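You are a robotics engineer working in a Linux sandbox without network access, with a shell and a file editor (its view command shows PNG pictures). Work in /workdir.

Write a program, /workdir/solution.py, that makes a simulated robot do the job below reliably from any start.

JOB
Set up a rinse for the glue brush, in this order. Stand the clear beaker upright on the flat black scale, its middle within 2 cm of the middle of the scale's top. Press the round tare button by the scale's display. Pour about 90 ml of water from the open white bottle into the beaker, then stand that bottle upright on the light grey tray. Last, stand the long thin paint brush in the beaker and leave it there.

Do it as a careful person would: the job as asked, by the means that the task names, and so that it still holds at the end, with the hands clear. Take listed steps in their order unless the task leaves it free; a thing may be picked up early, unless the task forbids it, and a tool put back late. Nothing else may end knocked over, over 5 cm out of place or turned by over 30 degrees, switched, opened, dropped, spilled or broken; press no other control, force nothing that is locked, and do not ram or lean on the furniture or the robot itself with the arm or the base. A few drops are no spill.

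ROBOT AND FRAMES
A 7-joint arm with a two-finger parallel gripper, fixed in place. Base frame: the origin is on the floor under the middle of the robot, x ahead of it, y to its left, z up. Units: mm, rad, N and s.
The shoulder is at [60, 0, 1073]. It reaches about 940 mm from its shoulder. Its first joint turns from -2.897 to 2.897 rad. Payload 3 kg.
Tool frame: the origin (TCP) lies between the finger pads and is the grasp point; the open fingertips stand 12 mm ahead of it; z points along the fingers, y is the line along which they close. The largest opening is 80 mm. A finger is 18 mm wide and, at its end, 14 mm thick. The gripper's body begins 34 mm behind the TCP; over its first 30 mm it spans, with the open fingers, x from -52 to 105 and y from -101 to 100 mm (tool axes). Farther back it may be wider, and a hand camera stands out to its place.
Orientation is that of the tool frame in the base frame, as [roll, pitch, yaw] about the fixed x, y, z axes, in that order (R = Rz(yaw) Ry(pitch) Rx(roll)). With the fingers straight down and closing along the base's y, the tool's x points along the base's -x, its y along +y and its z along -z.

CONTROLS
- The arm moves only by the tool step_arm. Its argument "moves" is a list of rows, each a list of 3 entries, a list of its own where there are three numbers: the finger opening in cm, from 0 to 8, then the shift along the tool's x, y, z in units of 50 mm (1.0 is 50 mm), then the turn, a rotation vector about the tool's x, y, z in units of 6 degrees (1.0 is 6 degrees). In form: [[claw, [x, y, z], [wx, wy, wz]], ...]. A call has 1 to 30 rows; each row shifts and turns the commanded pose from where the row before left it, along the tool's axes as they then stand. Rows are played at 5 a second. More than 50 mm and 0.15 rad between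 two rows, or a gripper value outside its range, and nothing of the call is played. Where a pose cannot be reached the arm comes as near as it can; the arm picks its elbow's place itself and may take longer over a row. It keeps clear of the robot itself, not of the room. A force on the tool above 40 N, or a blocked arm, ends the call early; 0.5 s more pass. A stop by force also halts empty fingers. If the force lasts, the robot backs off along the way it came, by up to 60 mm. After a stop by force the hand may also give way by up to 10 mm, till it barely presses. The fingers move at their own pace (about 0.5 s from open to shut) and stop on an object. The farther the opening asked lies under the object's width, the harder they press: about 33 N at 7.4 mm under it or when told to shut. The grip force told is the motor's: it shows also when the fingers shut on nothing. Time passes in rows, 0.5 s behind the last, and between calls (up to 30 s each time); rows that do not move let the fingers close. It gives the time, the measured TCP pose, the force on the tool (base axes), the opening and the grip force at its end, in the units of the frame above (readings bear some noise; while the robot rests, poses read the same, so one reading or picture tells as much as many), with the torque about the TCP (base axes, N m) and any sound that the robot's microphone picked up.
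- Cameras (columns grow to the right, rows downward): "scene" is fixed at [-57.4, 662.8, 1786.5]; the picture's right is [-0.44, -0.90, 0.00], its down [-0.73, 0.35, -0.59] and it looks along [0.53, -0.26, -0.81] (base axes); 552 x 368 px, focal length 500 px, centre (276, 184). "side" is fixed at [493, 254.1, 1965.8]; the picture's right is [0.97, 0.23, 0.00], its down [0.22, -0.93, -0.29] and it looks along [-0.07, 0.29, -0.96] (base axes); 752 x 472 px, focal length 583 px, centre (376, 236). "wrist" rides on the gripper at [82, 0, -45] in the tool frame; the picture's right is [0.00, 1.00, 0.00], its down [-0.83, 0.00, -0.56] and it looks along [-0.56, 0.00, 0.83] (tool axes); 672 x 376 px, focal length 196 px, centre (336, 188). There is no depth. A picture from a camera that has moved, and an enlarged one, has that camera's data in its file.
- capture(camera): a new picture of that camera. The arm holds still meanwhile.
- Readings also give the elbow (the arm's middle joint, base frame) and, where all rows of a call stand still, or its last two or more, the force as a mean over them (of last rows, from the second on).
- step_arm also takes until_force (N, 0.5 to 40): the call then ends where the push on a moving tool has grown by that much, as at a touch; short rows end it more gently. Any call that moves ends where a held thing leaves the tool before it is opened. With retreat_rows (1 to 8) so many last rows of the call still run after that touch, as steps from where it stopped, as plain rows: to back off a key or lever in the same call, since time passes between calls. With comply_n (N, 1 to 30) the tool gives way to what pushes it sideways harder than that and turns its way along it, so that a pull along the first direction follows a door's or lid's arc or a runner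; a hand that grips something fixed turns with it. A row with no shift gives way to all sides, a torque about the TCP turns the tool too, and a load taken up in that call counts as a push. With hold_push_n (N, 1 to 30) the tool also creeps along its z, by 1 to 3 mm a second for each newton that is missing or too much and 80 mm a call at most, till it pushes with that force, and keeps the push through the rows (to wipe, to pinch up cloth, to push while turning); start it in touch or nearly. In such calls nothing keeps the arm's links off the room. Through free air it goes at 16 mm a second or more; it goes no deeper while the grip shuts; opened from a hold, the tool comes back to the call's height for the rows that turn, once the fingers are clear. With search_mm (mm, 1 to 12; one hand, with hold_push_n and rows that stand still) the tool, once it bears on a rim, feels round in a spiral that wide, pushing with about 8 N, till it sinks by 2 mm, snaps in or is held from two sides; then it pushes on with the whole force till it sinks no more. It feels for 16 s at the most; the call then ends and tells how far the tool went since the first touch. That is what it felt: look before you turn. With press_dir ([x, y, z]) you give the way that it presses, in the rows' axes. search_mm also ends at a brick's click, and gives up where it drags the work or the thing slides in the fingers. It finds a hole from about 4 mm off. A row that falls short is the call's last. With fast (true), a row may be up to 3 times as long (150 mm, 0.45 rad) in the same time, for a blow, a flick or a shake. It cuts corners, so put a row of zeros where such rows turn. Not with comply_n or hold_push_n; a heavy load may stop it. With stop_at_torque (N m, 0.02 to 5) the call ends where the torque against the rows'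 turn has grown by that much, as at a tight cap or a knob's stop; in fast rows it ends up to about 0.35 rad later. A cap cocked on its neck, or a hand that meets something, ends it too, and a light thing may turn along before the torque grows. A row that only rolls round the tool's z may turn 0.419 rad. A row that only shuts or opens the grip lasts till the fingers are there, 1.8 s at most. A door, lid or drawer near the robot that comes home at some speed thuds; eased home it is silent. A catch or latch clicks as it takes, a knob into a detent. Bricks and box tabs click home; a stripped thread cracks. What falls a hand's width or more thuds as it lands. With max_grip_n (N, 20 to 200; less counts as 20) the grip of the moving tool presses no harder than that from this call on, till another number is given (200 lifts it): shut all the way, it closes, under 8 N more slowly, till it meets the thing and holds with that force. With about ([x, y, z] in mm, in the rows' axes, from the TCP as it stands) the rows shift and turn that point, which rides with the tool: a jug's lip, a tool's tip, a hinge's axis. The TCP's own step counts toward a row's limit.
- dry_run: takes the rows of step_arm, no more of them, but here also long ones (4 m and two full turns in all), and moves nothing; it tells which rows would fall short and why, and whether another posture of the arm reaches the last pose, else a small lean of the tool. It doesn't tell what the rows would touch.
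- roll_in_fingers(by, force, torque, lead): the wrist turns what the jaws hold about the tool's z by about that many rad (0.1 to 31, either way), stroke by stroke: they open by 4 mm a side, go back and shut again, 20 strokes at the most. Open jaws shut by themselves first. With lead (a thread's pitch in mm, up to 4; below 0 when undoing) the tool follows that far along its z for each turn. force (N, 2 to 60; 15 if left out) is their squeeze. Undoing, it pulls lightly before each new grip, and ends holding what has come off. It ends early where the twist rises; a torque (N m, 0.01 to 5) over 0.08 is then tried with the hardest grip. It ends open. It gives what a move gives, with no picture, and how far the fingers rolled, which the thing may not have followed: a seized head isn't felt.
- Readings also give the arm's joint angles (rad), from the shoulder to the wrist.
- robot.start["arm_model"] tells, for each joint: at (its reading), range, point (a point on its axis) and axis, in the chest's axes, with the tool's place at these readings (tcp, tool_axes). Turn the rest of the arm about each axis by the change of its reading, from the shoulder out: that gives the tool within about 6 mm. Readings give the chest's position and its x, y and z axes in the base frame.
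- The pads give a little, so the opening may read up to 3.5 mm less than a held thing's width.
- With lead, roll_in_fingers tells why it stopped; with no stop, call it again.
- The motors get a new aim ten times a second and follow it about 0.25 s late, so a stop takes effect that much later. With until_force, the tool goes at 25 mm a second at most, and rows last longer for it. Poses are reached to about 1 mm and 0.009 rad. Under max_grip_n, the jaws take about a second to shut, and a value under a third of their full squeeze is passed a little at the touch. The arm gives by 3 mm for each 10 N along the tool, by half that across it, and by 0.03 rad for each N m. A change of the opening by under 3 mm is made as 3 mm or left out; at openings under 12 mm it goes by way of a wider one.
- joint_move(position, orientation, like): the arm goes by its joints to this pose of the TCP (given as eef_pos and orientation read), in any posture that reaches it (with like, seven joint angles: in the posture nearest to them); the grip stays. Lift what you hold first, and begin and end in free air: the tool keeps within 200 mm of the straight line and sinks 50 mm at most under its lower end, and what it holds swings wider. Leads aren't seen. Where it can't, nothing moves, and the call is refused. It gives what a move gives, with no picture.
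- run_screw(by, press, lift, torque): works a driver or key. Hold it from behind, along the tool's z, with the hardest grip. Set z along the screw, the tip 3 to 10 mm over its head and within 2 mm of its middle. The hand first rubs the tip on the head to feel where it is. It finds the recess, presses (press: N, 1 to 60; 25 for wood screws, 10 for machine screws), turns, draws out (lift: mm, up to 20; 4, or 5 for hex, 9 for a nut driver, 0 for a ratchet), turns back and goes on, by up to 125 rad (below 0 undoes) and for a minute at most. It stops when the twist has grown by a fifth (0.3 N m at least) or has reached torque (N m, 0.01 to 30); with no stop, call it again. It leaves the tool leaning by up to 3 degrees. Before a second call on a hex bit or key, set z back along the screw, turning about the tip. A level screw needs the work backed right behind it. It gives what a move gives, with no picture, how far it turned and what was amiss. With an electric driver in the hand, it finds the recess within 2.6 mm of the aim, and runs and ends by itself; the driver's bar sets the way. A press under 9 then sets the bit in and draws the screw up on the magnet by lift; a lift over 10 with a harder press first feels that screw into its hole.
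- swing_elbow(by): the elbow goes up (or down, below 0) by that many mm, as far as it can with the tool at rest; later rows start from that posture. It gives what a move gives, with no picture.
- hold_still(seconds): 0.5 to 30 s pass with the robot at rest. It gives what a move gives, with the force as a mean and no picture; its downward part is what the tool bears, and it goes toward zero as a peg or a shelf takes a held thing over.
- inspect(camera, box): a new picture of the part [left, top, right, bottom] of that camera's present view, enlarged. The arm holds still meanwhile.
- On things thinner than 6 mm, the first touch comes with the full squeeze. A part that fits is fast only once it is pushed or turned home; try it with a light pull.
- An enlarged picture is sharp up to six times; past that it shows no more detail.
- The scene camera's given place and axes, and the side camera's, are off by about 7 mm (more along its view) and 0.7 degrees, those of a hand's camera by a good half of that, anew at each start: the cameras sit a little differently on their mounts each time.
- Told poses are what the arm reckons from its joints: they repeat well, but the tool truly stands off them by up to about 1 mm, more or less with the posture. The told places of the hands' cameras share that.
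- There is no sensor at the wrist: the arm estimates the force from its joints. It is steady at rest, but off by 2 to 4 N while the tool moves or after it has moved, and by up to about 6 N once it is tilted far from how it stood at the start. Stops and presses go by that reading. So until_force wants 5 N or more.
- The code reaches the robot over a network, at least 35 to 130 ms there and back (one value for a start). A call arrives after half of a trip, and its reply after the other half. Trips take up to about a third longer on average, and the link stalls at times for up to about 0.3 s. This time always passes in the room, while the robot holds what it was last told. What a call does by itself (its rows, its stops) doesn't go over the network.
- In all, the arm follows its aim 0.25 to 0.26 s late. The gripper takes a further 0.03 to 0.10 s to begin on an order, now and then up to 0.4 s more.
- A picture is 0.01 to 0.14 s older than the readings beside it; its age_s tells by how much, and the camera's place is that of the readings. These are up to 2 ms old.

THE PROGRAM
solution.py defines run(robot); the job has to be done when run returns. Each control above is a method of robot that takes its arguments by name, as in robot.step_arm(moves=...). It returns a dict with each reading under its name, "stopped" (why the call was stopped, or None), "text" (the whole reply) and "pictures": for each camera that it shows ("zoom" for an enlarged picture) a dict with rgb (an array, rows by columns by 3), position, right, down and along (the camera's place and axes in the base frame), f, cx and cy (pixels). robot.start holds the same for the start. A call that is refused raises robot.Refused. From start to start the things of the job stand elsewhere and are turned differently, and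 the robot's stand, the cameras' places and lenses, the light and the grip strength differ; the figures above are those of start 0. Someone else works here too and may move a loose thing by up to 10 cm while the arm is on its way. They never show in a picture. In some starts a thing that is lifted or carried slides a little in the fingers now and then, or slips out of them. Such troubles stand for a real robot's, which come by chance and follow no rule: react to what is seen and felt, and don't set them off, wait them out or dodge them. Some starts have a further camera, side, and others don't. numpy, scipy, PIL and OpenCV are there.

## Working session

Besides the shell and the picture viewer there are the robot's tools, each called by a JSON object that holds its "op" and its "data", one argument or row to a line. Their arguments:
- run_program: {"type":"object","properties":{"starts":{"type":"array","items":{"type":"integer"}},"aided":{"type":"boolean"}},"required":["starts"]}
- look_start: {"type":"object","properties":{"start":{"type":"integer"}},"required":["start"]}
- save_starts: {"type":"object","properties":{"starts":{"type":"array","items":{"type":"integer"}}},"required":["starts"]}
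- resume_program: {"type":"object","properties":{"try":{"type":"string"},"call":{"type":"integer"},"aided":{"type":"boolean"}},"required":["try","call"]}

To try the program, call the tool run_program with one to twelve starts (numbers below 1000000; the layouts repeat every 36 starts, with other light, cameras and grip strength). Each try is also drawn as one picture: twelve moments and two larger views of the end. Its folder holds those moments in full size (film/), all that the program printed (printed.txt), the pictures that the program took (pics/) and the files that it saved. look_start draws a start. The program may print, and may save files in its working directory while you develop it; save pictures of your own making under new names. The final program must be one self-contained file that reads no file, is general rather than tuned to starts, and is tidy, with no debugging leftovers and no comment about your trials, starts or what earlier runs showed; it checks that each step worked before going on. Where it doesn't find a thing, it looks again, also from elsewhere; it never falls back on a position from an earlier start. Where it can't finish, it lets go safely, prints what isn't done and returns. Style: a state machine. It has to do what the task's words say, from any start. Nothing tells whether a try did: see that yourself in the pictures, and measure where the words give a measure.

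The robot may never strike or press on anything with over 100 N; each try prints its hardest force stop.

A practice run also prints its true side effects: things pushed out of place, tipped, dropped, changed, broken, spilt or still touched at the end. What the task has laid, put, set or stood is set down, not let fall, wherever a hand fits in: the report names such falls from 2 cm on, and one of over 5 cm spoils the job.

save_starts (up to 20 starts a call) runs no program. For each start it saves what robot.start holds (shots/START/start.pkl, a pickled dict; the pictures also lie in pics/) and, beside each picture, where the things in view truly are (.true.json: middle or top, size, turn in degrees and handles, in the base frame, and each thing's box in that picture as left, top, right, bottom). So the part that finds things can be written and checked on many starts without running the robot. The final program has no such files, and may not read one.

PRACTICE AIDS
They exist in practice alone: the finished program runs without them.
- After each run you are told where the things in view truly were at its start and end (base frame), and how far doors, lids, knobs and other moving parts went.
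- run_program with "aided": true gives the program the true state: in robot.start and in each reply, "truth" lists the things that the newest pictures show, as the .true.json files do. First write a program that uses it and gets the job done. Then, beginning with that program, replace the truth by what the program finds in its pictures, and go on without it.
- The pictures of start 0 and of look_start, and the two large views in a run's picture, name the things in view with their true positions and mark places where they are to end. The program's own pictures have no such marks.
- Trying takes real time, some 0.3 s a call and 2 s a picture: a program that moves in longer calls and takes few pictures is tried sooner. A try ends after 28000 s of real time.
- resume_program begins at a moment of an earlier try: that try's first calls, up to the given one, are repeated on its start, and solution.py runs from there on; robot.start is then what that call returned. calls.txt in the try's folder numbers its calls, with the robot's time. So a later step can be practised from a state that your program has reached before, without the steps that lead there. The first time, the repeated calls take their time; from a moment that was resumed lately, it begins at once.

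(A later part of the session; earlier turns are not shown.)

```bash
cd /workdir; cat src/a_head.py src/b_things.py src/c_plan.py src/d_hand.py
```

```text
"""Set up a rinse for the glue brush.

A state machine stands the beaker on the scale, tares it, pours 90 ml from the
bottle by the scale's display, stands the bottle on the tray and leans the brush
in the beaker.  Things are found by matching their outlines in the hand camera's
pictures; every motion is first played through on a model of the arm and bench.

Units are mm, rad, N and g.  Poses are 4 x 4 matrices in the base frame, often in
batches.  A thing's frame lies in the middle of its foot, with z up.
"""
from collections import Counter, defaultdict
from contextlib import suppress
from dataclasses import dataclass, replace
from functools import cached_property, partial
from itertools import combinations

import cv2
import numpy as np
from numpy.linalg import inv
from scipy import fft
from scipy.optimize import least_squares
from scipy.spatial.distance import cdist
from scipy.spatial.transform import Rotation

deg = np.radians
X, Y, Z = np.eye(3)

BENCH_Z = 900.0
WANTED_GRAMS = 90.0
OPEN, SHUT = 80.0, 0.0
FAR = 500.0


class Trouble(Exception):
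    """A step didn't work out."""


class Swivelled(Trouble):
    """The held thing has turned between the fingers."""


class Moved(Trouble):
    """A thing isn't where it was."""

    def __init__(self, name):
        super().__init__(f"the {name} isn't where it was")
        self.name = name


# ------------------------------------------------------------------ geometry

def shift(offset):
    """Poses that only shift."""
    offset = np.asarray(offset, float)
    pose = np.zeros(offset.shape[:-1] + (4, 4)) + np.eye(4)
    pose[..., :3, 3] = offset
    return pose


def spin(vector):
    """Poses that only turn, by these rotation vectors."""
    vector = np.asarray(vector, float)
    pose = shift(np.zeros(vector.shape))
    matrices = Rotation.from_rotvec(vector.reshape(-1, 3)).as_matrix()
    pose[..., :3, :3] = matrices.reshape(vector.shape + (3,))
    return pose


def turn(axis, angle):
    return spin(np.multiply.outer(angle, axis))


def slide(axis, length):
    return shift(np.multiply.outer(length, axis))


def raised(poses, mm):
    return slide(Z, mm) @ poses


def backed(poses, mm):
    return poses @ slide(Z, -np.asarray(mm))


def place_of(pose):
    return pose[..., :3, 3]


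def yaw_of(pose):
    return np.arctan2(pose[..., 1, 0], pose[..., 0, 0])


def tilt_of(pose):
    return np.arccos(np.clip(pose[..., 2, 2], -1, 1))


def apply(pose, points):
    """Points (M x 3) of the pose's own frame, in the frame that it is given in."""
    return np.asarray(points, float) @ np.swapaxes(pose[..., :3, :3], -1, -2) + pose[..., None, :3, 3]


def rotation_between(start, end):
    """The rotation vector, in start's axes, that leads to end."""
    relative = np.swapaxes(start[..., :3, :3], -1, -2) @ end[..., :3, :3]
    return Rotation.from_matrix(relative.reshape(-1, 3, 3)).as_rotvec().reshape(relative.shape[:-1])


def between(start, end, mm, rad):
    """Poses on the straight way from start to end, in steps no longer than given."""
    way, vector = place_of(end) - place_of(start), rotation_between(start, end)
    count = int(np.ceil(max(1.0, length(way).max() / mm, length(vector).max() / rad)))
    return [shift(way * k / count) @ start @ spin(vector * k / count) for k in range(1, count + 1)]


def length(vectors):
    return np.linalg.norm(vectors, axis=-1)


def unit(vectors):
    return vectors / np.maximum(length(vectors), 1e-9)[..., None]


def grid(*ranges):
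    """All combinations of the values, as one flat array for each range."""
    return [axis.ravel() for axis in np.meshgrid(*ranges, indexing="ij")]


def turns(stop, step):
    return deg(np.arange(0, stop, step))


def hand_axes(heading, tilt):
    """The tool with its camera on the side of heading, and its fingers tilted that way from straight down."""
    return turn(Z, heading) @ turn(Y, -np.asarray(tilt)) @ turn(X, np.pi)


# ------------------------------------------------------- what the things are like

BEAKER_HEIGHT, BEAKER_RADIUS = 75.0, 27.5
BOTTLE_HEIGHT, NECK_RADIUS = 148.0, 12.0
BRUSH_HALF, BRUSH_AXIS = 112.5, 5.0
SCALE_TOP, TRAY_FLOOR = 18.0, 7.0
COLUMN_RADIUS = 130.0
BENCH_FRONT, BENCH_END = -297.0, 664.0    # its edges, along its own y and x
TARE_BUTTON = np.array([55.0, -86.0, 21.0])
DISPLAY_MIDDLE = np.array([0.0, -86.0, 18.3])

# The opening that takes a thing, and its width between the fingers.
OPENINGS = {"beaker": 76.0, "bottle": OPEN, "brush": 40.0}
WIDTHS = {"beaker": 58.0, "bottle": 58.0, "brush": 6.0}

# The beaker on its side, seen from the spot under its middle.
ON_ITS_SIDE = shift([-BEAKER_HEIGHT / 2, 0, BEAKER_RADIUS]) @ turn(Y, deg(88))

# Upright prisms to keep clear of: x, y, half length, half width, rounding, top.
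# The bench's frame lies under the stop button of its control panel.
SOLIDS = {
    "beaker": [(0, 0, 0, 0, 30, 75)],
    "bottle": [(0, 0, 0, 0, 30, 115), (0, 0, 0, 0, 17, 148)],
    "scale": [(0, 0, 67, 92, 18, 19)],
    "tray": [(0, 0, 64, 39, 4, 11)],
    "brush": [(0, 0, 108, 0, 5, 10)],
    "bench": [(-107, 55, 154, 85, 0, 46), (-109, 60, 120, 0, 18, 63), (-155, 5, 76, 0, 12, 54),
              (0, 0, 0, 0, 19, 71), (212, 206, 96, 86, 0, 111), (212, 172, 45, 0, 18, 128),
              (212, 118, 80, 6, 0, 58), (211, 100, 31, 12, 8, 49),
              (-40, 265, 140, 55, 0, 115), (546, -218, 0, 0, 17, 17),
              (150, 600, 600, 260, 0, 260), (-700, 350, 410, 330, 0, 330)],
}

FLAT, ROUND = ("scale", "tray", "brush"), ("beaker", "bottle")

# Balls that stand for a thing while it is held: x, y, z, radius.
FOOT_RING = [(np.cos(a), np.sin(a)) for a in deg(np.arange(0, 360, 45))]
BALLS = {
    "beaker": np.array([(22 * c, 22 * s, z, 7) for c, s in FOOT_RING for z in (7, 68)] + [(0, 0, 37, 29)]),
    "bottle": np.array([(23 * c, 23 * s, 7, 7) for c, s in FOOT_RING]
                       + [(0, 0, z, 30) for z in (30, 50, 70, 85, 97)]
                       + [(0, 0, 114, 20), (0, 0, 130, 15.5), (0, 0, 141, 13.5)]),
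    "brush": np.array([(x, 0, BRUSH_AXIS, 5) for x in np.linspace(-108, 108, 13)]),
}

HAND_BALLS = np.array(
    [(0, y, z, 21) for y in np.linspace(-80, 80, 7) for z in (-55, -92)]
    + [(x, y, -40, 6) for x in (-14, 14) for y in np.linspace(-94, 94, 9)]
    + [(-40, y, z, 14) for y in (-6, 6) for z in (-55, -70)]
    + [(90, 0, -68, 25), (55, 0, -86, 10), (0, 0, -138, 47), (-50, -50, -130, 27), (0, 85, -115, 20)])


def finger_balls(opening):
    return np.array([(x, side * (opening / 2 + y), z, radius) for side in (-1, 1)
                     for x, y, z, radius in ((-3, 7, 5, 7.5), (3, 7, 5, 7.5), (0, 9, -8, 9), (0, 17, -24, 11))])


def moved_balls(pose, balls):
    centres = apply(pose, balls[:, :3])
    return np.concatenate([centres, np.broadcast_to(balls[:, 3:], centres.shape[:-1] + (1,))], -1)


def lowest(balls):
    return (balls[..., 2] - balls[..., 3]).min(-1)


def gap_to_solids(balls, poses):
    """The least distance from each set of balls (N x M x 4) to the solids of the named things."""
    balls = balls.astype(np.float32)
    gap = np.full(len(balls), FAR)
    for name, pose in poses.items():
        local = apply(inv(pose), balls[..., :3]).astype(np.float32)
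        for x, y, half_x, half_y, rounding, top in SOLIDS[name]:
            aside = np.hypot(np.maximum(abs(local[..., 0] - x) - half_x, 0),
                             np.maximum(abs(local[..., 1] - y) - half_y, 0)) - rounding
            distance = np.hypot(np.maximum(aside, 0), np.maximum(local[..., 2] - top, 0))
            gap = np.minimum(gap, (distance - balls[..., 3]).min(1))
    return gap


# ---------------------------------------------------------------- planning

class Arm:
    """The arm's kinematics, for batches of postures."""

    def __init__(self, start):
        model = start["arm_model"]
        chest = shift(start["chest position"])
        chest[:3, :3] = np.transpose(start["chest axes"])
        self.at = np.array(model["at"])
        self.low, self.high = np.transpose(model["range"])
        self.points = apply(chest, model["point"])
        self.axes = unit(np.array(model["axis"]) @ chest[:3, :3].T)
        self.crosses = [np.cross(np.eye(3), axis) for axis in self.axes]
        self.tool = shift(model["tcp"])
        self.tool[:3, :3] = Rotation.from_matrix(np.transpose(model["tool_axes"])).as_matrix()
        self.tool = chest @ self.tool
        self.shoulder = self.points[0]

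    def forward(self, joints):
        """The tool's poses, and a point and the axis of each joint."""
        frame = shift(np.zeros((len(joints), 3)))
        points, axes = [], []
        for point, axis, cross, angle in zip(self.points, self.axes, self.crosses, (joints - self.at).T):
            points.append(frame[:, :3, :3] @ point + place_of(frame))
            axes.append(frame[:, :3, :3] @ axis)
            angle = angle[:, None, None]
            frame[:, :3, :3] = frame[:, :3, :3] @ (np.eye(3) + np.sin(angle) * cross
                                                   + (1 - np.cos(angle)) * (cross @ cross))
            frame[:, :3, 3] = points[-1] - frame[:, :3, :3] @ point
        return frame @ self.tool, np.stack(points, 1), np.stack(axes, 1)

    def approach(self, joints, goals, rounds):
        """Steps to the goals by the least joint motion, as the arm itself does; also tells the miss."""
        for _ in range(rounds):
            tool, points, axes = self.forward(joints)
            miss = np.concatenate([(place_of(goals) - place_of(tool)) / 300,
                                   (tool[:, :3, :3] @ rotation_between(tool, goals)[..., None])[..., 0]], 1)
            effect = np.concatenate([np.cross(axes, place_of(tool)[:, None] - points) / 300, axes], 2)
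            normal = np.swapaxes(effect, 1, 2) @ effect + 4e-4 * np.eye(6)
            step = (effect @ np.linalg.solve(normal, miss[..., None]))[..., 0]
            step /= np.maximum(abs(step).max(1, keepdims=True) / 0.5, 1)
            joints = np.clip(joints + step, self.low, self.high)
        return joints, length(miss)

    def postures(self, goals, near):
        """Elbow-up postures that reach the goals, with the number of the goal that each reaches."""
        swing, forearm, wrist = grid((-0.7, 0.0, 0.7), (-1.6, 0.0, 1.6), (-2.6, 0.6))
        seeds = np.stack([swing, 0.3 + 0 * swing, -swing, 1.8 + 0 * swing, forearm, 1 + 0 * swing, wrist], 1)
        which = np.repeat(np.arange(len(goals)), len(seeds) + 1)
        joints = np.tile(np.vstack([seeds, near]), (len(goals), 1))
        offset = place_of(goals)[which] - self.shoulder
        fresh = np.arange(len(joints)) % (len(seeds) + 1) < len(seeds)
        joints[fresh, 0] += np.arctan2(offset[fresh, 1], offset[fresh, 0])
        joints, miss = self.approach(joints, goals[which], 22)
        elbow = self.forward(joints)[1][:, 3]
        good = (miss < 2e-3) & (elbow[:, 2] > self.shoulder[2] + 60) & (self.room(joints) > 0.1)
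        _, first = np.unique(np.c_[which, np.round(joints[:, 4:] / 0.5)][good], axis=0, return_index=True)
        return joints[good][first], which[good][first]

    def room(self, joints):
        """How far the tightest joint is from the end of its range."""
        return np.minimum(joints - self.low, self.high - joints).min(-1)

    def balls(self, joints):
        """The tool's poses, and balls that stand for the forearm, the wrist and the hand."""
        tool, points, axes = self.forward(joints)
        elbow, wrist, across, out = points[:, 3], points[:, 5], axes[:, 5], tool[:, :3, 2]
        head = place_of(tool) - 207 * out
        centres = [elbow, wrist - 240 * axes[:, 4], wrist - 140 * axes[:, 4] + 70 * across,
                   wrist + 60 * across, wrist, (wrist + head) / 2, head + 10 * out, head - 38 * out]
        radii = np.broadcast_to([[70], [65], [45], [62], [58], [50], [50], [50]], (len(joints), 8, 1))
        links = np.concatenate([np.stack(centres, 1), radii], 2)
        return tool, np.concatenate([links, moved_balls(tool, HAND_BALLS)], 1)


@dataclass
class Leg:
    """What the hand does on one leg of a route."""
    opening: float
    target: str = ""        # the thing that is handled: no obstacle at all
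    carried: bool = False
    touches: tuple = ()     # what the fingers and the carried thing may touch

    def touching(self, *names):
        return replace(self, touches=names)


class Planner:
    """Knows the arm and the places of all things, and tells how near the one comes to the others."""

    def __init__(self, arm, places):
        self.arm, self.places = arm, places

    def gap(self, tools, body, leg, grips=None):
        """The least clearance of the body's balls, the fingers and what they carry; flat things need less of it."""
        tip = moved_balls(tools, finger_balls(leg.opening))
        if leg.carried:
            tip = np.concatenate([tip, moved_balls(tools @ grips, BALLS[leg.target])], 1)
        others = {name: pose for name, pose in self.places.items() if name != leg.target}
        near = {name: gap_to_solids(tip, {name: pose}) for name, pose in others.items()}
        near["top"] = lowest(tip) - BENCH_Z
        gaps = [gap_to_solids(body, others), lowest(body) - BENCH_Z]
        for name in near.keys() - set(leg.touches):
            gaps.append(near[name] + 25 * (near[name] > 7) * (name in ("top", *FLAT)))
        outer = np.concatenate([body[:, -len(HAND_BALLS):], tip], 1)
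        gaps.append((length(outer[..., :2] - self.arm.shoulder[:2]) - outer[..., 3]).min(1) - COLUMN_RADIUS)
        return np.min(gaps, 0)

    def from_here(self, joints, pose, grip):
        """The one route that is where the arm is."""
        return Routes(self, joints[None], joints[None], pose[None, None], grip[None], np.full(1, FAR), np.zeros(1))

    def from_anywhere(self, goals, joints):
        """Routes that begin at the goals in any posture, with the number of each one's goal."""
        postures, which = self.arm.postures(goals, joints)
        if not len(which):
            raise Trouble("the place is out of reach")
        way = postures - joints
        gap = np.min([self.gap(*self.arm.balls(joints + share * way), Leg(OPEN))
                      for share in np.linspace(0.2, 1, 5)], 0)
        effort = 0.3 * abs(way).max(1) + 0.08 * abs(way).sum(1)
        return Routes(self, postures, postures, goals[which, None], goals[which], gap - 15, effort), which


@dataclass
class Routes:
    """A batch of motions through their waypoints, played on the model, with what each one costs."""
    planner: Planner
    first: np.ndarray       # the joints at the first waypoint
    joints: np.ndarray      # and at the last
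    poses: np.ndarray
    grips: np.ndarray       # the carried thing's pose in the tool's frame
    gap: np.ndarray         # the least clearance on the way
    effort: np.ndarray

    def __len__(self):
        return len(self.joints)

    def __getitem__(self, which):
        return Routes(self.planner, self.first[which], self.joints[which], self.poses[which],
                      self.grips[which], self.gap[which], self.effort[which])

    @property
    def last(self):
        return self.poses[:, -1]

    @property
    def places(self):
        """The carried thing's poses at the waypoints."""
        return self.poses @ self.grips[:, None]

    @property
    def cost(self):
        tightness = 40 / np.maximum(self.gap, 1) + 0.02 * np.maximum(40 - self.gap, 0)
        return np.where(self.gap > 1, self.effort + tightness, np.inf)

    def best(self, count=1):
        order = np.argsort(self.cost)[:count]
        order = order[np.isfinite(self.cost[order])]
        if not len(order):
            raise Trouble("no clear way was found")
        return self[order]

    def fork(self, *ranges):
        """A copy of each route for each combination of the values, and the values of each copy."""
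        which, *values = grid(np.arange(len(self)), *ranges)
        return self[which], *values

    def charged(self, effort):
        return replace(self, effort=self.effort + effort)

    def to(self, goals, leg):
        """The routes, led on straight to the goals."""
        arm = self.planner.arm
        joints, gap, effort = self.joints.copy(), self.gap.copy(), self.effort.copy()
        steps = between(self.last, goals, 30, 0.2)
        for poses in steps:
            live = np.isfinite(effort) & (gap > 1)
            if not live.any():
                break
            reached, miss = arm.approach(joints[live], poses[live], 3)
            stride, room = abs(reached - joints[live]).max(1), arm.room(reached)
            strain = 8 * np.maximum(0.35 - room, 0) ** 2 + 2 * np.maximum(0.8 - reached[:, 3], 0)
            fails = (miss > 0.01) | (stride > 0.45) | (room < 0.05)
            effort[live] += np.where(fails, np.inf, 0.25 * stride + strain / len(steps))
            gap[live] = np.minimum(gap[live], self.planner.gap(*arm.balls(reached), leg, self.grips[live]))
            joints[live] = reached
        poses = np.concatenate([self.poses, steps[-1][:, None]], 1)
        return replace(self, joints=joints, poses=poses, gap=gap, effort=effort)

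    def carry(self, places, leg):
        """The routes, led on so that the carried thing goes through these poses."""
        routes = self
        for place in places:
            routes = routes.to(place @ inv(self.grips), leg)
        return routes

    def lift(self, heights, leg):
        """The routes, led straight up till all of the carried thing is at these heights or higher."""
        foot = lowest(moved_balls(self.places[:, -1], BALLS[leg.target]))
        return self.to(raised(self.last, np.maximum(heights - foot, 0)), leg.touching("top", *SOLIDS))


# ------------------------------------------------------------------- moving

class Hand:
    """Moves the tool, and keeps its aim: the pose that it was last told to take, kept from drifting."""

    def __init__(self, robot):
        self.robot = robot
        self.reading = robot.start
        self.aim = self.pose
        self.opening = OPEN

    @property
    def pose(self):
        pose = shift(self.reading["eef_pos"])
        pose[:3, :3] = Rotation.from_euler("xyz", self.reading["orientation"]).as_matrix()
        return pose

    @property
    def joints(self):
        return np.array(self.reading["joint angles"])

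    @property
    def width(self):
        return self.reading["gripper_width"]

    def settle(self, aim):
        """Takes the new aim if the tool has got there, else the tool's pose; tells which."""
        miss = place_of(self.pose) - place_of(aim)
        arrived = not self.reading["stopped"] and length(miss) < 6 and length(rotation_between(self.pose, aim)) < 0.05
        self.aim = shift(miss / 2) @ aim if arrived else self.pose
        return arrived

    def play(self, rows, aim, **options):
        """Plays the rows that lead to aim; tells whether the tool got there."""
        try:
            self.reading = self.robot.step_arm(moves=rows, **options)
        except self.robot.Refused as refusal:
            raise Trouble(f"the arm can't move so ({refusal})")
        return self.settle(aim)

    def run(self, goals, mm, rad, **options):
        """Goes straight from goal to goal; tells whether it got to the last one."""
        poses = [self.aim]
        for goal in goals:
            poses += between(poses[-1], goal, mm, rad)
        rows = [[self.opening / 10, (place_of(inv(a) @ b) / 50).tolist(),
                 (rotation_between(a, b) / deg(6)).tolist()] for a, b in zip(poses, poses[1:])]
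        return all(self.play(rows[i:i + 30], poses[min(i + 30, len(rows))], **options)
                   for i in range(0, len(rows), 30))

    def move(self, *goals, mm=35.0, rad=0.13):
        if not self.run(goals, mm, rad):
            raise Trouble(f"the arm stopped short ({self.reading['stopped']})")

    def feel(self, goal, force, mm=1.5):
        """Creeps towards the goal till it meets something; tells whether it did."""
        return not self.run([goal], mm, 0.05, until_force=force)

    def grip(self, opening):
        self.opening = opening
        self.play([[opening / 10, [0, 0, 0], [0, 0, 0]]] * 2, self.aim)

    def swing_to(self, pose, joints):
        """Goes by the joints to the pose, in that posture; tells whether the arm found a way."""
        orientation = Rotation.from_matrix(pose[:3, :3]).as_euler("xyz")
        try:
            self.reading = self.robot.joint_move(position=place_of(pose).tolist(),
                                                 orientation=orientation.tolist(), like=joints.tolist())
        except self.robot.Refused:
            return False
        self.settle(pose)
        return True

    def wait(self, seconds):
        self.reading = self.robot.hold_still(seconds=seconds)
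```

```bash
cd /workdir; cat src/e1_view.py src/e2_match.py src/e3_display.py src/e4_eye.py
```

```text
# ------------------------------------------------------------------ pictures

STRIPE_SIDES = np.array([[0, -8, 0], [0, 8, 0]])


@dataclass
class View:
    """A picture with the pose of its camera, whose z looks ahead."""
    rgb: np.ndarray
    focal: float
    centre: np.ndarray
    pose: np.ndarray
    screens: tuple = ()     # convex bodies that hide a part of it, as sets of points
    claimed: tuple = ()     # edges that belong to known things, as sets of points with their tangents

    @staticmethod
    def of(picture, screens=()):
        pose = shift(picture["position"])
        pose[:3, :3] = np.transpose([picture["right"], picture["down"], picture["along"]])
        return View(picture["rgb"], picture["f"], np.array([picture["cx"], picture["cy"]]), pose, screens)

    def corrected(self, correction):
        return replace(self, pose=self.pose @ correction)

    def behind(self, points):
        return replace(self, screens=(*self.screens, points))

    @cached_property
    def half(self):
        rgb = cv2.resize(self.rgb, None, fx=0.5, fy=0.5, interpolation=cv2.INTER_AREA)
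        return replace(self, rgb=rgb, focal=self.focal / 2, centre=self.centre / 2)

    def reduced(self, points, mm):
        """The view, reduced till so many mm at the nearest of the points span only a few pixels."""
        span = self.focal * mm / length(points - place_of(self.pose)).min()
        return self.half.reduced(points, mm) if span > 3 and len(self.rgb) > 60 else self

    def pixels(self, points):
        """Where the points show, as complex numbers: column + row * 1j."""
        local = (points - place_of(self.pose)) @ self.pose[:3, :3]
        spots = self.centre + self.focal * local[..., :2] / np.maximum(local[..., 2:], 1e-3)
        return np.clip(spots[..., 0], -1e4, 1e4) + 1j * np.clip(spots[..., 1], -1e4, 1e4)

    @staticmethod
    def sample(image, pixels):
        """The image's values at a 2D array of pixels; zero outside."""
        return cv2.remap(image, (pixels.real - 0.5).astype(np.float32), (pixels.imag - 0.5).astype(np.float32),
                         cv2.INTER_LINEAR)

    @cached_property
    def clear(self):
        """One where the picture is neither hidden nor claimed, else zero."""
        mask = np.zeros(self.rgb.shape[:2], np.float32)
        mask[1:-1, 1:-1] = 1
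        for points in self.screens:
            cv2.fillConvexPoly(mask, cv2.convexHull(as_pairs(self.pixels(points)).astype(np.int32)), 0)
        for edges in self.claimed:
            dashes = self.pixels(edges[:, None, :3] + edges[:, None, 3:] * [[-5], [5]])
            cv2.polylines(mask, list(as_pairs(dashes).astype(np.int32)), False, 0, 2)
        return cv2.erode(mask, np.ones((3, 3)))

    @cached_property
    def cues(self):
        """Per pixel: crisp edges, as a vector at twice their normal's angle, then brightness and warmth of colour."""
        colour = cv2.GaussianBlur(np.log(self.rgb + np.float32(25)), None, 0.7)
        slopes = cv2.Sobel(colour, -1, 1, 0) + 1j * cv2.Sobel(colour, -1, 0, 1)
        tensor = cv2.GaussianBlur(as_pairs((slopes ** 2).sum(2)), None, 0.7)
        power = length(tensor)[..., None] + 1e-9
        edges = tensor / power * np.log1p(np.sqrt(power / (4 * np.median(power) + 0.003)))
        tints = np.dstack([colour.mean(2), colour[..., 0] - colour[..., 2]])
        return np.dstack([edges - cv2.GaussianBlur(edges, None, 3.0),
                          tints - cv2.GaussianBlur(tints, None, 20.0)]).astype(np.float32)

    def read(self, pixels):
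        """The edges and the tints at the pixels, both as complex numbers, and whether they are in sight."""
        cues, clear = self.sample(self.cues, pixels).view(np.complex64), self.sample(self.clear, pixels)
        return cues[..., 0] * clear, cues[..., 1] * clear, clear

    def match(self, poses, edges):
        """How well edges show at the points (with their tangents) in each pose, and whether they are in sight."""
        pixels = self.pixels(apply(poses, edges[..., :3]))
        along = self.pixels(apply(poses, edges[..., :3] + edges[..., 3:])) - pixels
        found, _, clear = self.read(pixels)
        return np.tanh(-(found * np.exp(-2j * np.angle(along))).real), clear

    def stripe(self, poses, points, tint):
        """How well the points stand out by the tint from both sides in each pose, and whether they are in sight."""
        (_, middle, clear), *sides = [self.read(self.pixels(apply(poses, points + side)))
                                      for side in (0, *STRIPE_SIDES)]
        contrast = np.min([((middle - side[1]) * np.conj(tint)).real for side in sides], 0)
        return 0.4 * np.tanh(3 * contrast) * clear, clear

    def hollow(self, poses, edge):
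        """How clearly the ring shows in each pose as the edge of a hole, which is darker inside."""
        inward = 0.35 * np.cross(Z, edge[:, 3:])
        (_, outer, clear), (_, inner, _) = [self.read(self.pixels(apply(poses, edge[:, :3] + side)))
                                            for side in (-inward, inward)]
        return (np.tanh(7 * (outer - inner).real) * (clear == 1)).mean(1) / np.maximum(clear.mean(1), 0.6)


def as_pairs(numbers):
    return np.stack([numbers.real, numbers.imag], -1)


def hand_screens(tool, opening):
    """The corners of the blocks that make up the fingers and the palm."""
    blocks = [np.transpose(grid((-20, 20), (-101, 101), (-34, -40)))]
    for side in (-1, 1):
        for (inner, outer, z), (back_inner, back_outer, back_z) in (((0, 13, 12), (0, 15, -8)),
                                                                    ((5, 16, -4), (10, 28, -34))):
            blocks.append([(x, side * (opening / 2 + y), depth) for x in (-10, 10)
                           for y, depth in ((inner, z), (outer, z), (back_inner, back_z), (back_outer, back_z))])
    return tuple(apply(tool, corners) for corners in blocks)


def level_grid(centre, size, cell, height):
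    """A square grid of points at this height, with x along its rows."""
    ticks = cell * (np.arange(size) - size // 2)
    return np.dstack(np.broadcast_arrays(centre[0] + ticks, centre[1] + ticks[:, None], height)).astype(np.float32)


def landmarks(view, centre):
    """Small marks on the bench, seen as from above: their places, rays in the camera's frame and descriptors."""
    points = level_grid(centre, 920, 1.3, BENCH_Z + 30)
    pixels = view.pixels(points)
    plan = view.sample(cv2.cvtColor(view.rgb, cv2.COLOR_RGB2GRAY), pixels)
    sift = cv2.SIFT_create(contrastThreshold=0.025)
    marks = sift.detect(plan, view.sample(view.clear, pixels).astype(np.uint8))
    upright = {mark.pt: cv2.KeyPoint(*mark.pt, mark.size, 0, 0, mark.octave) for mark in marks if mark.size < 12}
    if len(upright) < 5:
        return None
    marks, descriptors = sift.compute(plan, list(upright.values()))
    places = points[0, 0] + 1.3 * np.array([(mark.pt[0] - 0.25, mark.pt[1] - 0.25, 0) for mark in marks])
    return places, unit(apply(inv(view.pose), places)), descriptors


def calibrate(views, centre):
    """How the hand camera truly sits against its told pose, so that the rays to marks seen twice meet."""
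    seen = [(view, *marks) for view in views if (marks := landmarks(view, centre))]
    pairs = []
    for (a, a_places, a_rays, a_looks), (b, b_places, b_rays, b_looks) in combinations(seen, 2):
        unlike = cdist(a_looks, b_looks)
        unlike[cdist(a_places, b_places) > 130] = 1e3
        other, (best, second) = unlike.argmin(1), np.partition(unlike, 1)[:, :2].T
        sure = (unlike.argmin(0)[other] == np.arange(len(other))) & (best < 0.8 * second) & (best < 300)
        pairs.append((a.pose, a_rays[sure], b.pose, b_rays[other[sure]]))
    if sum(len(pair[1]) for pair in pairs) < 30:
        return np.eye(4)

    def correction(values):
        return shift(values[:3]) @ spin(values[3:])

    def misses(values):
        found = []
        for a, a_rays, b, b_rays in pairs:
            a, b = a @ correction(values), b @ correction(values)
            base = unit(place_of(b) - place_of(a))
            a_rays, b_rays = a_rays @ a[:3, :3].T, b_rays @ b[:3, :3].T
            found.append(np.cross(a_rays, b_rays) @ base
                         / np.hypot(length(np.cross(a_rays, base)), length(np.cross(b_rays, base))))
        return np.concatenate(found)

    values, spread = np.zeros(6), np.array([4, 4, 8, 0.008, 0.008, 0.008])
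    for noise in (0.03, 0.015, 0.008, 0.004, 0.002, 0.002, 0.002):
        weights = 1 / np.hypot(noise, misses(values))
        values = least_squares(lambda v: np.r_[misses(v) * weights, v / spread], values, x_scale=spread).x
    return correction(values)


# ------------------------------------------------------------ finding things

SKIN_POINTS = 48    # round a turned body


def loop(x, y, half_x, half_y, rounding, z, spacing):
    """Points round a level rectangle with rounded corners, and the tangents there."""
    angles = np.linspace(0, 2 * np.pi, 240, endpoint=False) + 1e-3
    corners = np.c_[x + half_x * np.sign(np.cos(angles)), y + half_y * np.sign(np.sin(angles))]
    path = (corners + max(rounding, 1e-3) * np.c_[np.cos(angles), np.sin(angles)]) @ [1, 1j]
    path = np.append(path, path[0])
    along = np.append(0, np.cumsum(abs(np.diff(path))))
    marks = np.arange(spacing / 2, along[-1], spacing)
    points, ahead = np.interp(marks, along, path), np.interp(marks + 0.01, along, path)
    return np.c_[as_pairs(points), np.full(len(marks), z), unit(as_pairs(ahead - points)), 0 * marks]


def ring(radius, z, spacing):
    return loop(0, 0, 0, 0, radius, z, spacing)


def line(start, end, count):
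    """Points on a straight edge, and the tangents there."""
    return np.c_[np.linspace(start, end, count), np.tile(unit(np.subtract(end, start)), (count, 1))]


def skin(profile, spacing):
    """Points on a turned body with this (height, radius) profile, and the normals there."""
    heights, radii = np.transpose(profile)
    z, angles = grid(np.arange(heights[0] + spacing / 2, heights[-1], spacing), turns(360, 360 / SKIN_POINTS))
    slope = np.interp(z + 0.5, heights, radii) - np.interp(z - 0.5, heights, radii)
    outward = np.c_[np.cos(angles), np.sin(angles)]
    return np.c_[outward * np.interp(z, heights, radii)[:, None], z, unit(np.c_[outward, -slope])]


def posed(pose, points):
    """Points with a direction at each, of the pose's own frame."""
    return np.c_[apply(pose, points[:, :3]), points[:, 3:] @ pose[:3, :3].T]


@dataclass
class Shape:
    """What a thing looks like."""
    needed: float               # the score that a match must reach
    yaws: np.ndarray            # the turns that it can be told apart in
    edges: list                 # in pieces that lie at about one height each
    skin: np.ndarray = None     # a turned body, whose outline depends on the view
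    sides: tuple = ()           # that outline from straight above, if it is lying
    stripes: tuple = ()         # points, and the tint (brightness + warmth * 1j) by which they stand out along y
    neck: float = 0.0           # the height of a part that matches well even if the thing leans

    @cached_property
    def points(self):
        return np.vstack([*self.edges, *self.sides])[:, :3]

    @cached_property
    def hull(self):
        return self.points if self.skin is None else np.vstack([self.points, self.skin[:, :3]])

    def outline(self, eye):
        """Points and tangents of the edges that show from this place in the thing's frame."""
        if self.skin is None:
            return np.vstack(self.edges)
        sight = unit(self.skin[:, :3] - eye)
        slant = (sight * self.skin[:, 3:]).sum(1).reshape(-1, SKIN_POINTS)
        slant = slant + np.roll(slant, 1, 1)
        grazing = (slant * np.roll(slant, -1, 1) < 0).ravel()
        return np.vstack([*self.edges, np.c_[self.skin[:, :3], np.cross(self.skin[:, 3:], sight)][grazing]])


BEAKER_RINGS = [ring(28.7, BEAKER_HEIGHT, 2.5), ring(26, 2, 4)]
BEAKER_SKIN = skin([(3, 26), (73, 28.5)], 3)
BOTTLE_SKIN = skin([(0, 29), (96, 29), (106, 26.5), (129, 13)], 4)
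BORE_ENDS = [ring(11.6, BOTTLE_HEIGHT, 2), ring(11.85, 128, 2)]     # inside the bottle's neck
BRUSH_SKIN = skin([(-112, 1.3), (-70, 2.6), (0, 3.4), (25, 4.2), (52, 3.3), (84, 2.7), (92, 3.2), (112, 0.5)], 5)
HANDLE, BRISTLES = (np.linspace([-100, 0, 5], [50, 0, 5], 31), -1), (np.linspace([86, 0, 5], [107, 0, 5], 12), 1j)
NO_MATCH = (np.eye(4), 0.0)

SHAPES = {
    "bench": Shape(0.27, turns(360, 2),     # known by its control panel and its oven
                   [loop(-107.5, 55.5, 152.5, 83.5, 0, 45, 14), ring(25, 45, 8),
                    loop(-164, 114.5, 75, 17.5, 0, 45, 8), loop(10.5, 58.5, 27.5, 27.5, 0, 45, 8),
                    loop(212, 206, 95, 85, 0, 110, 10), loop(166.5, 171.5, 27.5, 27.5, 0, 110, 10)]),
    "scale": Shape(0.3, turns(360, 3), [loop(0, 0, 66.5, 91.5, 18, 16, 8), loop(0, -86.5, 30, 12, 0, 18, 3),
                                        loop(55, -86, 0, 0, 9, 21, 5)]),
    "tray": Shape(0.2, turns(180, 4), [loop(0, 0, 64.5, 39.5, 3, 9.5, 4), loop(0, 0, 22.5, 38, 0, 4, 7)]),
    "bottle": Shape(0.2, turns(1, 1), [ring(11.4, BOTTLE_HEIGHT, 2), ring(15.2, 130, 5)], BOTTLE_SKIN, neck=135),
    "brush": Shape(0.15, turns(360, 2), [line([x, -1.5, 7], [x, 1.5, 7], 5) for x in (53, 84.5)],
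                   posed(slide(Z, BRUSH_AXIS) @ turn(Y, np.pi / 2), BRUSH_SKIN),
                   [line([-80, y, BRUSH_AXIS], [50, y, BRUSH_AXIS], 23) for y in (-3.4, 3.4)], [HANDLE, BRISTLES]),
    "beaker": Shape(0.2, turns(1, 1), BEAKER_RINGS, BEAKER_SKIN),
    "fallen beaker": Shape(0.2, turns(360, 6),
                           [arc for edge in BEAKER_RINGS
                            for arc in np.array_split(np.roll(posed(ON_ITS_SIDE, edge), len(edge) // 8, 0), 4)],
                           posed(ON_ITS_SIDE, BEAKER_SKIN),
                           [line([-34, 27 * side, 28], [35, 29.5 * side, 30], 24) for side in (-1, 1)]),
}


def weight_of(counts, views):
    """What sums over so many sightings are divided by: a little more, so that a glimpse counts for less."""
    return np.maximum(counts, 0.6) + 0.15 * len(views)


def outline_in(view, shape, pose):
    return shape.outline(place_of(inv(pose) @ view.pose))


def scores_of(shape, poses, views):
    """How well the shape matches the views in each of the poses, which are close to each other."""
    sums, counts = np.zeros((2, 1 + len(shape.stripes), len(poses)))
    for view in views:
        parts = [view.match(poses, outline_in(view, shape, poses[len(poses) // 2])),
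                 *(view.stripe(poses, *stripe) for stripe in shape.stripes)]
        sums += [match.mean(1) for match, _ in parts]
        counts += [clear.mean(1) for _, clear in parts]
    return (sums / weight_of(counts, views)).mean(0)


def in_sight(shape, pose, view):
    """Whether the view shows most of the shape in this pose."""
    return view.match(pose[None], outline_in(view, shape, pose))[1].mean() > 0.55


def fit(shape, pose, views):
    """Climbs, on the level, to the pose that matches best; also tells its score."""
    ticks = np.arange(-2, 3)
    x, y, twist = grid(ticks, ticks, ticks if len(shape.yaws) > 1 else [0])
    views = [view.reduced(apply(pose, shape.points), 2) for view in views]
    for step in (2, 1, 0.5, 0.25):
        poses = shift(step * np.c_[x, y, 0 * x]) @ pose @ turn(Z, step * twist / 100)
        scores = scores_of(shape, poses, views) - 1e-6 * length(np.c_[x, y, twist])
        pose = poses[scores.argmax()]
    return pose, scores.max()


def with_lean(shape, match, views):
    """The match, improved by a lean about the shape's neck if it has one; that takes several views."""
    if not shape.neck or len(views) < 2 or match is NO_MATCH:
        return match
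    pose, neck = match[0], slide(Z, shape.neck)
    upright = best = fit(shape, shift(np.r_[place_of(pose @ neck)[:2], pose[2, 3]]), views)
    x, y = grid(np.arange(-7, 8), np.arange(-7, 8))
    for step in deg([3, 0.6]):
        poses = best[0] @ neck @ spin(step * np.c_[x, y, 0 * x]) @ inv(neck)
        poses[:, 2, 3] = pose[2, 3]
        best = fit(shape, poses[scores_of(shape, poses, views).argmax()], views)
    return best if score_of(best) > score_of(upright) + 0.05 else upright


def differ(shape, pose, other, mm):
    """Whether the two poses put some part of the shape further apart than that."""
    return length(apply(pose, shape.hull) - apply(other, shape.hull)).max() > mm


def from_above(views, points):
    """The spectra of the views' mean edges and tints on a level grid, with the edges' angles as seen from above."""
    edge_sum, tint_sum, count = 0, 0, 0
    for view in views:
        pixels = view.pixels(points)
        edges, tints, clear = view.read(pixels)
        by_y, by_x = np.gradient(pixels)
        normal = np.exp(-0.5j * np.angle(edges))
        turned = np.exp(2j * np.arctan2((normal * by_y).real, (normal * by_x).real))
        edge_sum, tint_sum, count = edge_sum + np.tanh(abs(edges)) * turned, tint_sum + tints, count + clear
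    count = weight_of(count, views)
    return [fft.fft2((total / count).astype(np.complex64)) for total in (edge_sum, tint_sum)]


def stencil(shape):
    """The shape from above, in layers: for each height and cue (0 edges, 1 tints), points and their weights."""
    layers = defaultdict(list)
    for edge in (*shape.edges, *shape.sides):
        layers[round(edge[:, 2].mean()), 0].append((edge[:, :3], -(edge[:, 3] + 1j * edge[:, 4]) ** 2))
    for points, tint in shape.stripes:
        for side, share in zip((0, *STRIPE_SIDES), (40, -20, -20)):
            layers[round(points[0, 2]), 1].append((points + side, share * tint / len(points)))
    return layers


def candidates(shape, views, centre, reach):
    """The likely poses of the shape within reach of the centre and at its height, the likeliest first."""
    radius, layers = length(shape.points[:, :2]).max(), stencil(shape)
    cell = 3.0 if radius > 100 else 2.0
    size = fft.next_fast_len(int(2 * (reach + radius + 25) / cell))
    views = [view.reduced(centre[None], cell) for view in views]
    maps = {z: from_above(views, level_grid(centre, size, cell, centre[2] + z)) for z in {z for z, _ in layers}}
    best, best_yaw = np.full((size, size), -np.inf), np.zeros((size, size))
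    for yaw in shape.yaws:
        spectrum = 0
        for (z, cue), marks in layers.items():
            stamp = np.zeros((size, size), np.complex64)
            for points, weights in marks:
                columns, rows = np.round(apply(turn(Z, yaw), points)[:, :2] / cell).astype(int).T
                np.add.at(stamp, (rows, columns), weights * np.exp(2j * yaw * (cue == 0)))
            spectrum = spectrum + maps[z][cue] * fft.fft2(stamp).conj()
        scores = fft.ifft2(spectrum).real
        best_yaw[scores > best] = yaw
        best = np.maximum(best, scores)
    places = level_grid(centre, size, cell, centre[2])
    peaks = (best == cv2.dilate(best, np.ones((9, 9)))) & (abs(places - centre).max(2) <= reach)
    return (shift(places[peaks]) @ turn(Z, best_yaw[peaks]))[np.argsort(-best[peaks])[:500]]


def search(shape, views, centre, reach, allowed):
    """The shape's best allowed pose near the centre, and its score."""
    poses = candidates(shape, views, centre, reach)
    fits = [fit(shape, pose, views) for pose in poses[allowed(poses)][:10]]
    if fits and shape.sides:
        fits.append(fit(shape, max(fits, key=score_of)[0] @ turn(Z, np.pi), views))
    return max(fits, key=score_of, default=NO_MATCH)


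def score_of(match):
    return match[1]


# ------------------------------------------------------- reading the display

DIGITS = """
....++.... .......... ....++.... ....++.... .......... .......... ....+++... .......... ...++++... ....++....
..+####+.. ...+##+... ..######.. ..######.. .....###+. .########. ..+#####.. +########. ..######.. ..#####+..
.+##++##+. .+####+... .###++###. .###++###. ....+###+. .###+++++. .+##++##+. +########. .###++###. .###++##+.
.##+..+##. .##+##+... .##+..+##. +##+..+##. ...+####.. .##+...... .##+..+++. ......+##. .##+..+##. +##+..+##.
.##+..+##. .+..##+... ......+##. ......+##. ...##.##+. .##+...... .##....... ......##.. .##+..+##. +##...+##.
+##...+##. ....##+... ......###. ......##+. ..+#+.##.. .##+###+.. +##.++++.. .....##+.. .+##..##+. +##...+##+
+##....##. ....##+... .....+##.. ...+###+.. ..##..##+. .#######+. +#######+. ....+##... ..+####+.. .##+..+##+
+##....##. ....##+... ....###+.. ...+####.. .##...##+. .+++..+##+ +###..+##. ....##+... .+##++##+. .+#######+
.##....##. ....##+... ...###.... ......+##. +#+...##+. .......##+ +##+...##+ ...+##.... .##+..+##. ..+##++##.
.##+..+##. ....##+... ..###..... .......##+ ########## .......##+ .##+...##+ ...+#+.... +##....##+ ......+##.
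.##+..+##. ....##+... .+##...... +##....##+ ++++++###+ +##...+##+ .##+..+##. ...##+.... +##....##+ .++...+##.
.+##++##+. .+++###+++ +###+####. .###++###. ......##+. .###++###. .+##++###. ...##..... .###..+##. .###++##+.
..+####+.. .########+ +########+ .+######+. ......##+. .+######.. ..+#####.. ..+##..... .+######+. ..#####+..
...+++.... .......... ....+..... ...++++... .......... ...++++... ....+++... ....+..... ...++++... ...+++....
"""
INK = np.float32([[".+#".index(sign) for sign in "".join(row.split())] for row in DIGITS.strip().splitlines()])
GLYPHS = np.hsplit(INK, 10)

# The text shrinks to fit the display: a digit's width and where each digit begins. The last one counts tenths.
TEXT_LAYOUTS = [(12.05, (0, 18.1)), (10.05, (0, 10.05, 25.15)), (8.35, (0, 8.35, 16.7, 29.35))]


def read_display(view, scale):
    """The grams that the scale's display shows in this view, or None if they can't be read for sure."""
    readings = []
    for width, starts in TEXT_LAYOUTS:
        cell = width / 20
        x, y = np.meshgrid(np.arange(-55, 55, cell), np.arange(35, -35, -cell))
        pixels = view.pixels(apply(scale, DISPLAY_MIDDLE + np.dstack([x, y, 0 * x])))
        ink = cv2.GaussianBlur(-view.sample(view.rgb[..., 1].astype(np.float32), pixels), None, 0.8)
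        glyphs = [cv2.GaussianBlur(cv2.resize(glyph, (20, 28)), None, 0.8) for glyph in GLYPHS]
        matches = np.array([cv2.dilate(cv2.matchTemplate(ink, glyph, cv2.TM_CCOEFF_NORMED), np.ones((3, 3)))
                            for glyph in glyphs])
        columns = np.round(np.array(starts) / cell).astype(int)
        span = matches.shape[2] - columns[-1]
        slots = np.array([matches[:, :, column:column + span] for column in columns]).reshape(len(columns), 10, -1)
        slots = slots[:, :, slots.max(1).mean(0).argmax()]
        second, best = np.sort(slots)[:, -2:].T
        best[-1] += 0.25 * (len(best) > 2)      # after two clear digits, the tenths may be partly hidden
        readings.append((best.min(), (best - second)[:-1].min(), int("".join(map(str, slots.argmax(1)))) / 10))
    match, lead, grams = max(readings)
    return grams if match > 0.8 and lead > 0.02 else None


# ------------------------------------------------------------------ looking

class Eye:
    """Takes the pictures."""

    def __init__(self, robot, hand):
        self.robot, self.hand = robot, hand
        self.views = {camera: View.of(picture) for camera, picture in robot.start["pictures"].items()}
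        self.cameras = sorted(self.views)
        self.mount = inv(hand.pose) @ self.views["wrist"].pose
        self.correction = np.eye(4)

    def snap(self):
        """A view from the hand, with the camera's pose as it is told."""
        picture = self.robot.capture(camera="wrist")["pictures"]["wrist"]
        return View.of(picture, hand_screens(self.hand.pose, self.hand.width))

    def look(self):
        return self.snap().corrected(self.correction)

    def enlarge(self, camera, point, reach):
        """An enlarged view of what lies within reach of the point, or None if that is out of the picture."""
        view = self.views[camera]
        if camera == "wrist":
            view = replace(view, pose=self.hand.pose @ self.mount)
        size, spot = np.array(view.rgb.shape[1::-1]), as_pairs(view.pixels(point))
        if (spot < 0).any() or (spot > size).any():
            return None
        half = size / 2 * np.clip(2 * reach * view.focal / length(point - place_of(view.pose)) / size[1], 1 / 6, 0.7)
        middle = np.clip(spot, half, size - half)
        box = np.r_[middle - half, middle + half].astype(int).tolist()
        zoom = View.of(self.robot.inspect(camera=camera, box=box)["pictures"]["zoom"])
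        return zoom.corrected(self.correction) if camera == "wrist" else zoom

    def grams(self, scale):
        """What the display shows to the first camera that can read it, or None."""
        for camera in self.cameras:
            view = self.enlarge(camera, apply(scale, [DISPLAY_MIDDLE])[0], 55)
            grams = view and read_display(view, scale)
            if grams is not None:
                self.cameras.sort(key=lambda other: other != camera)
                return grams
        return None
```

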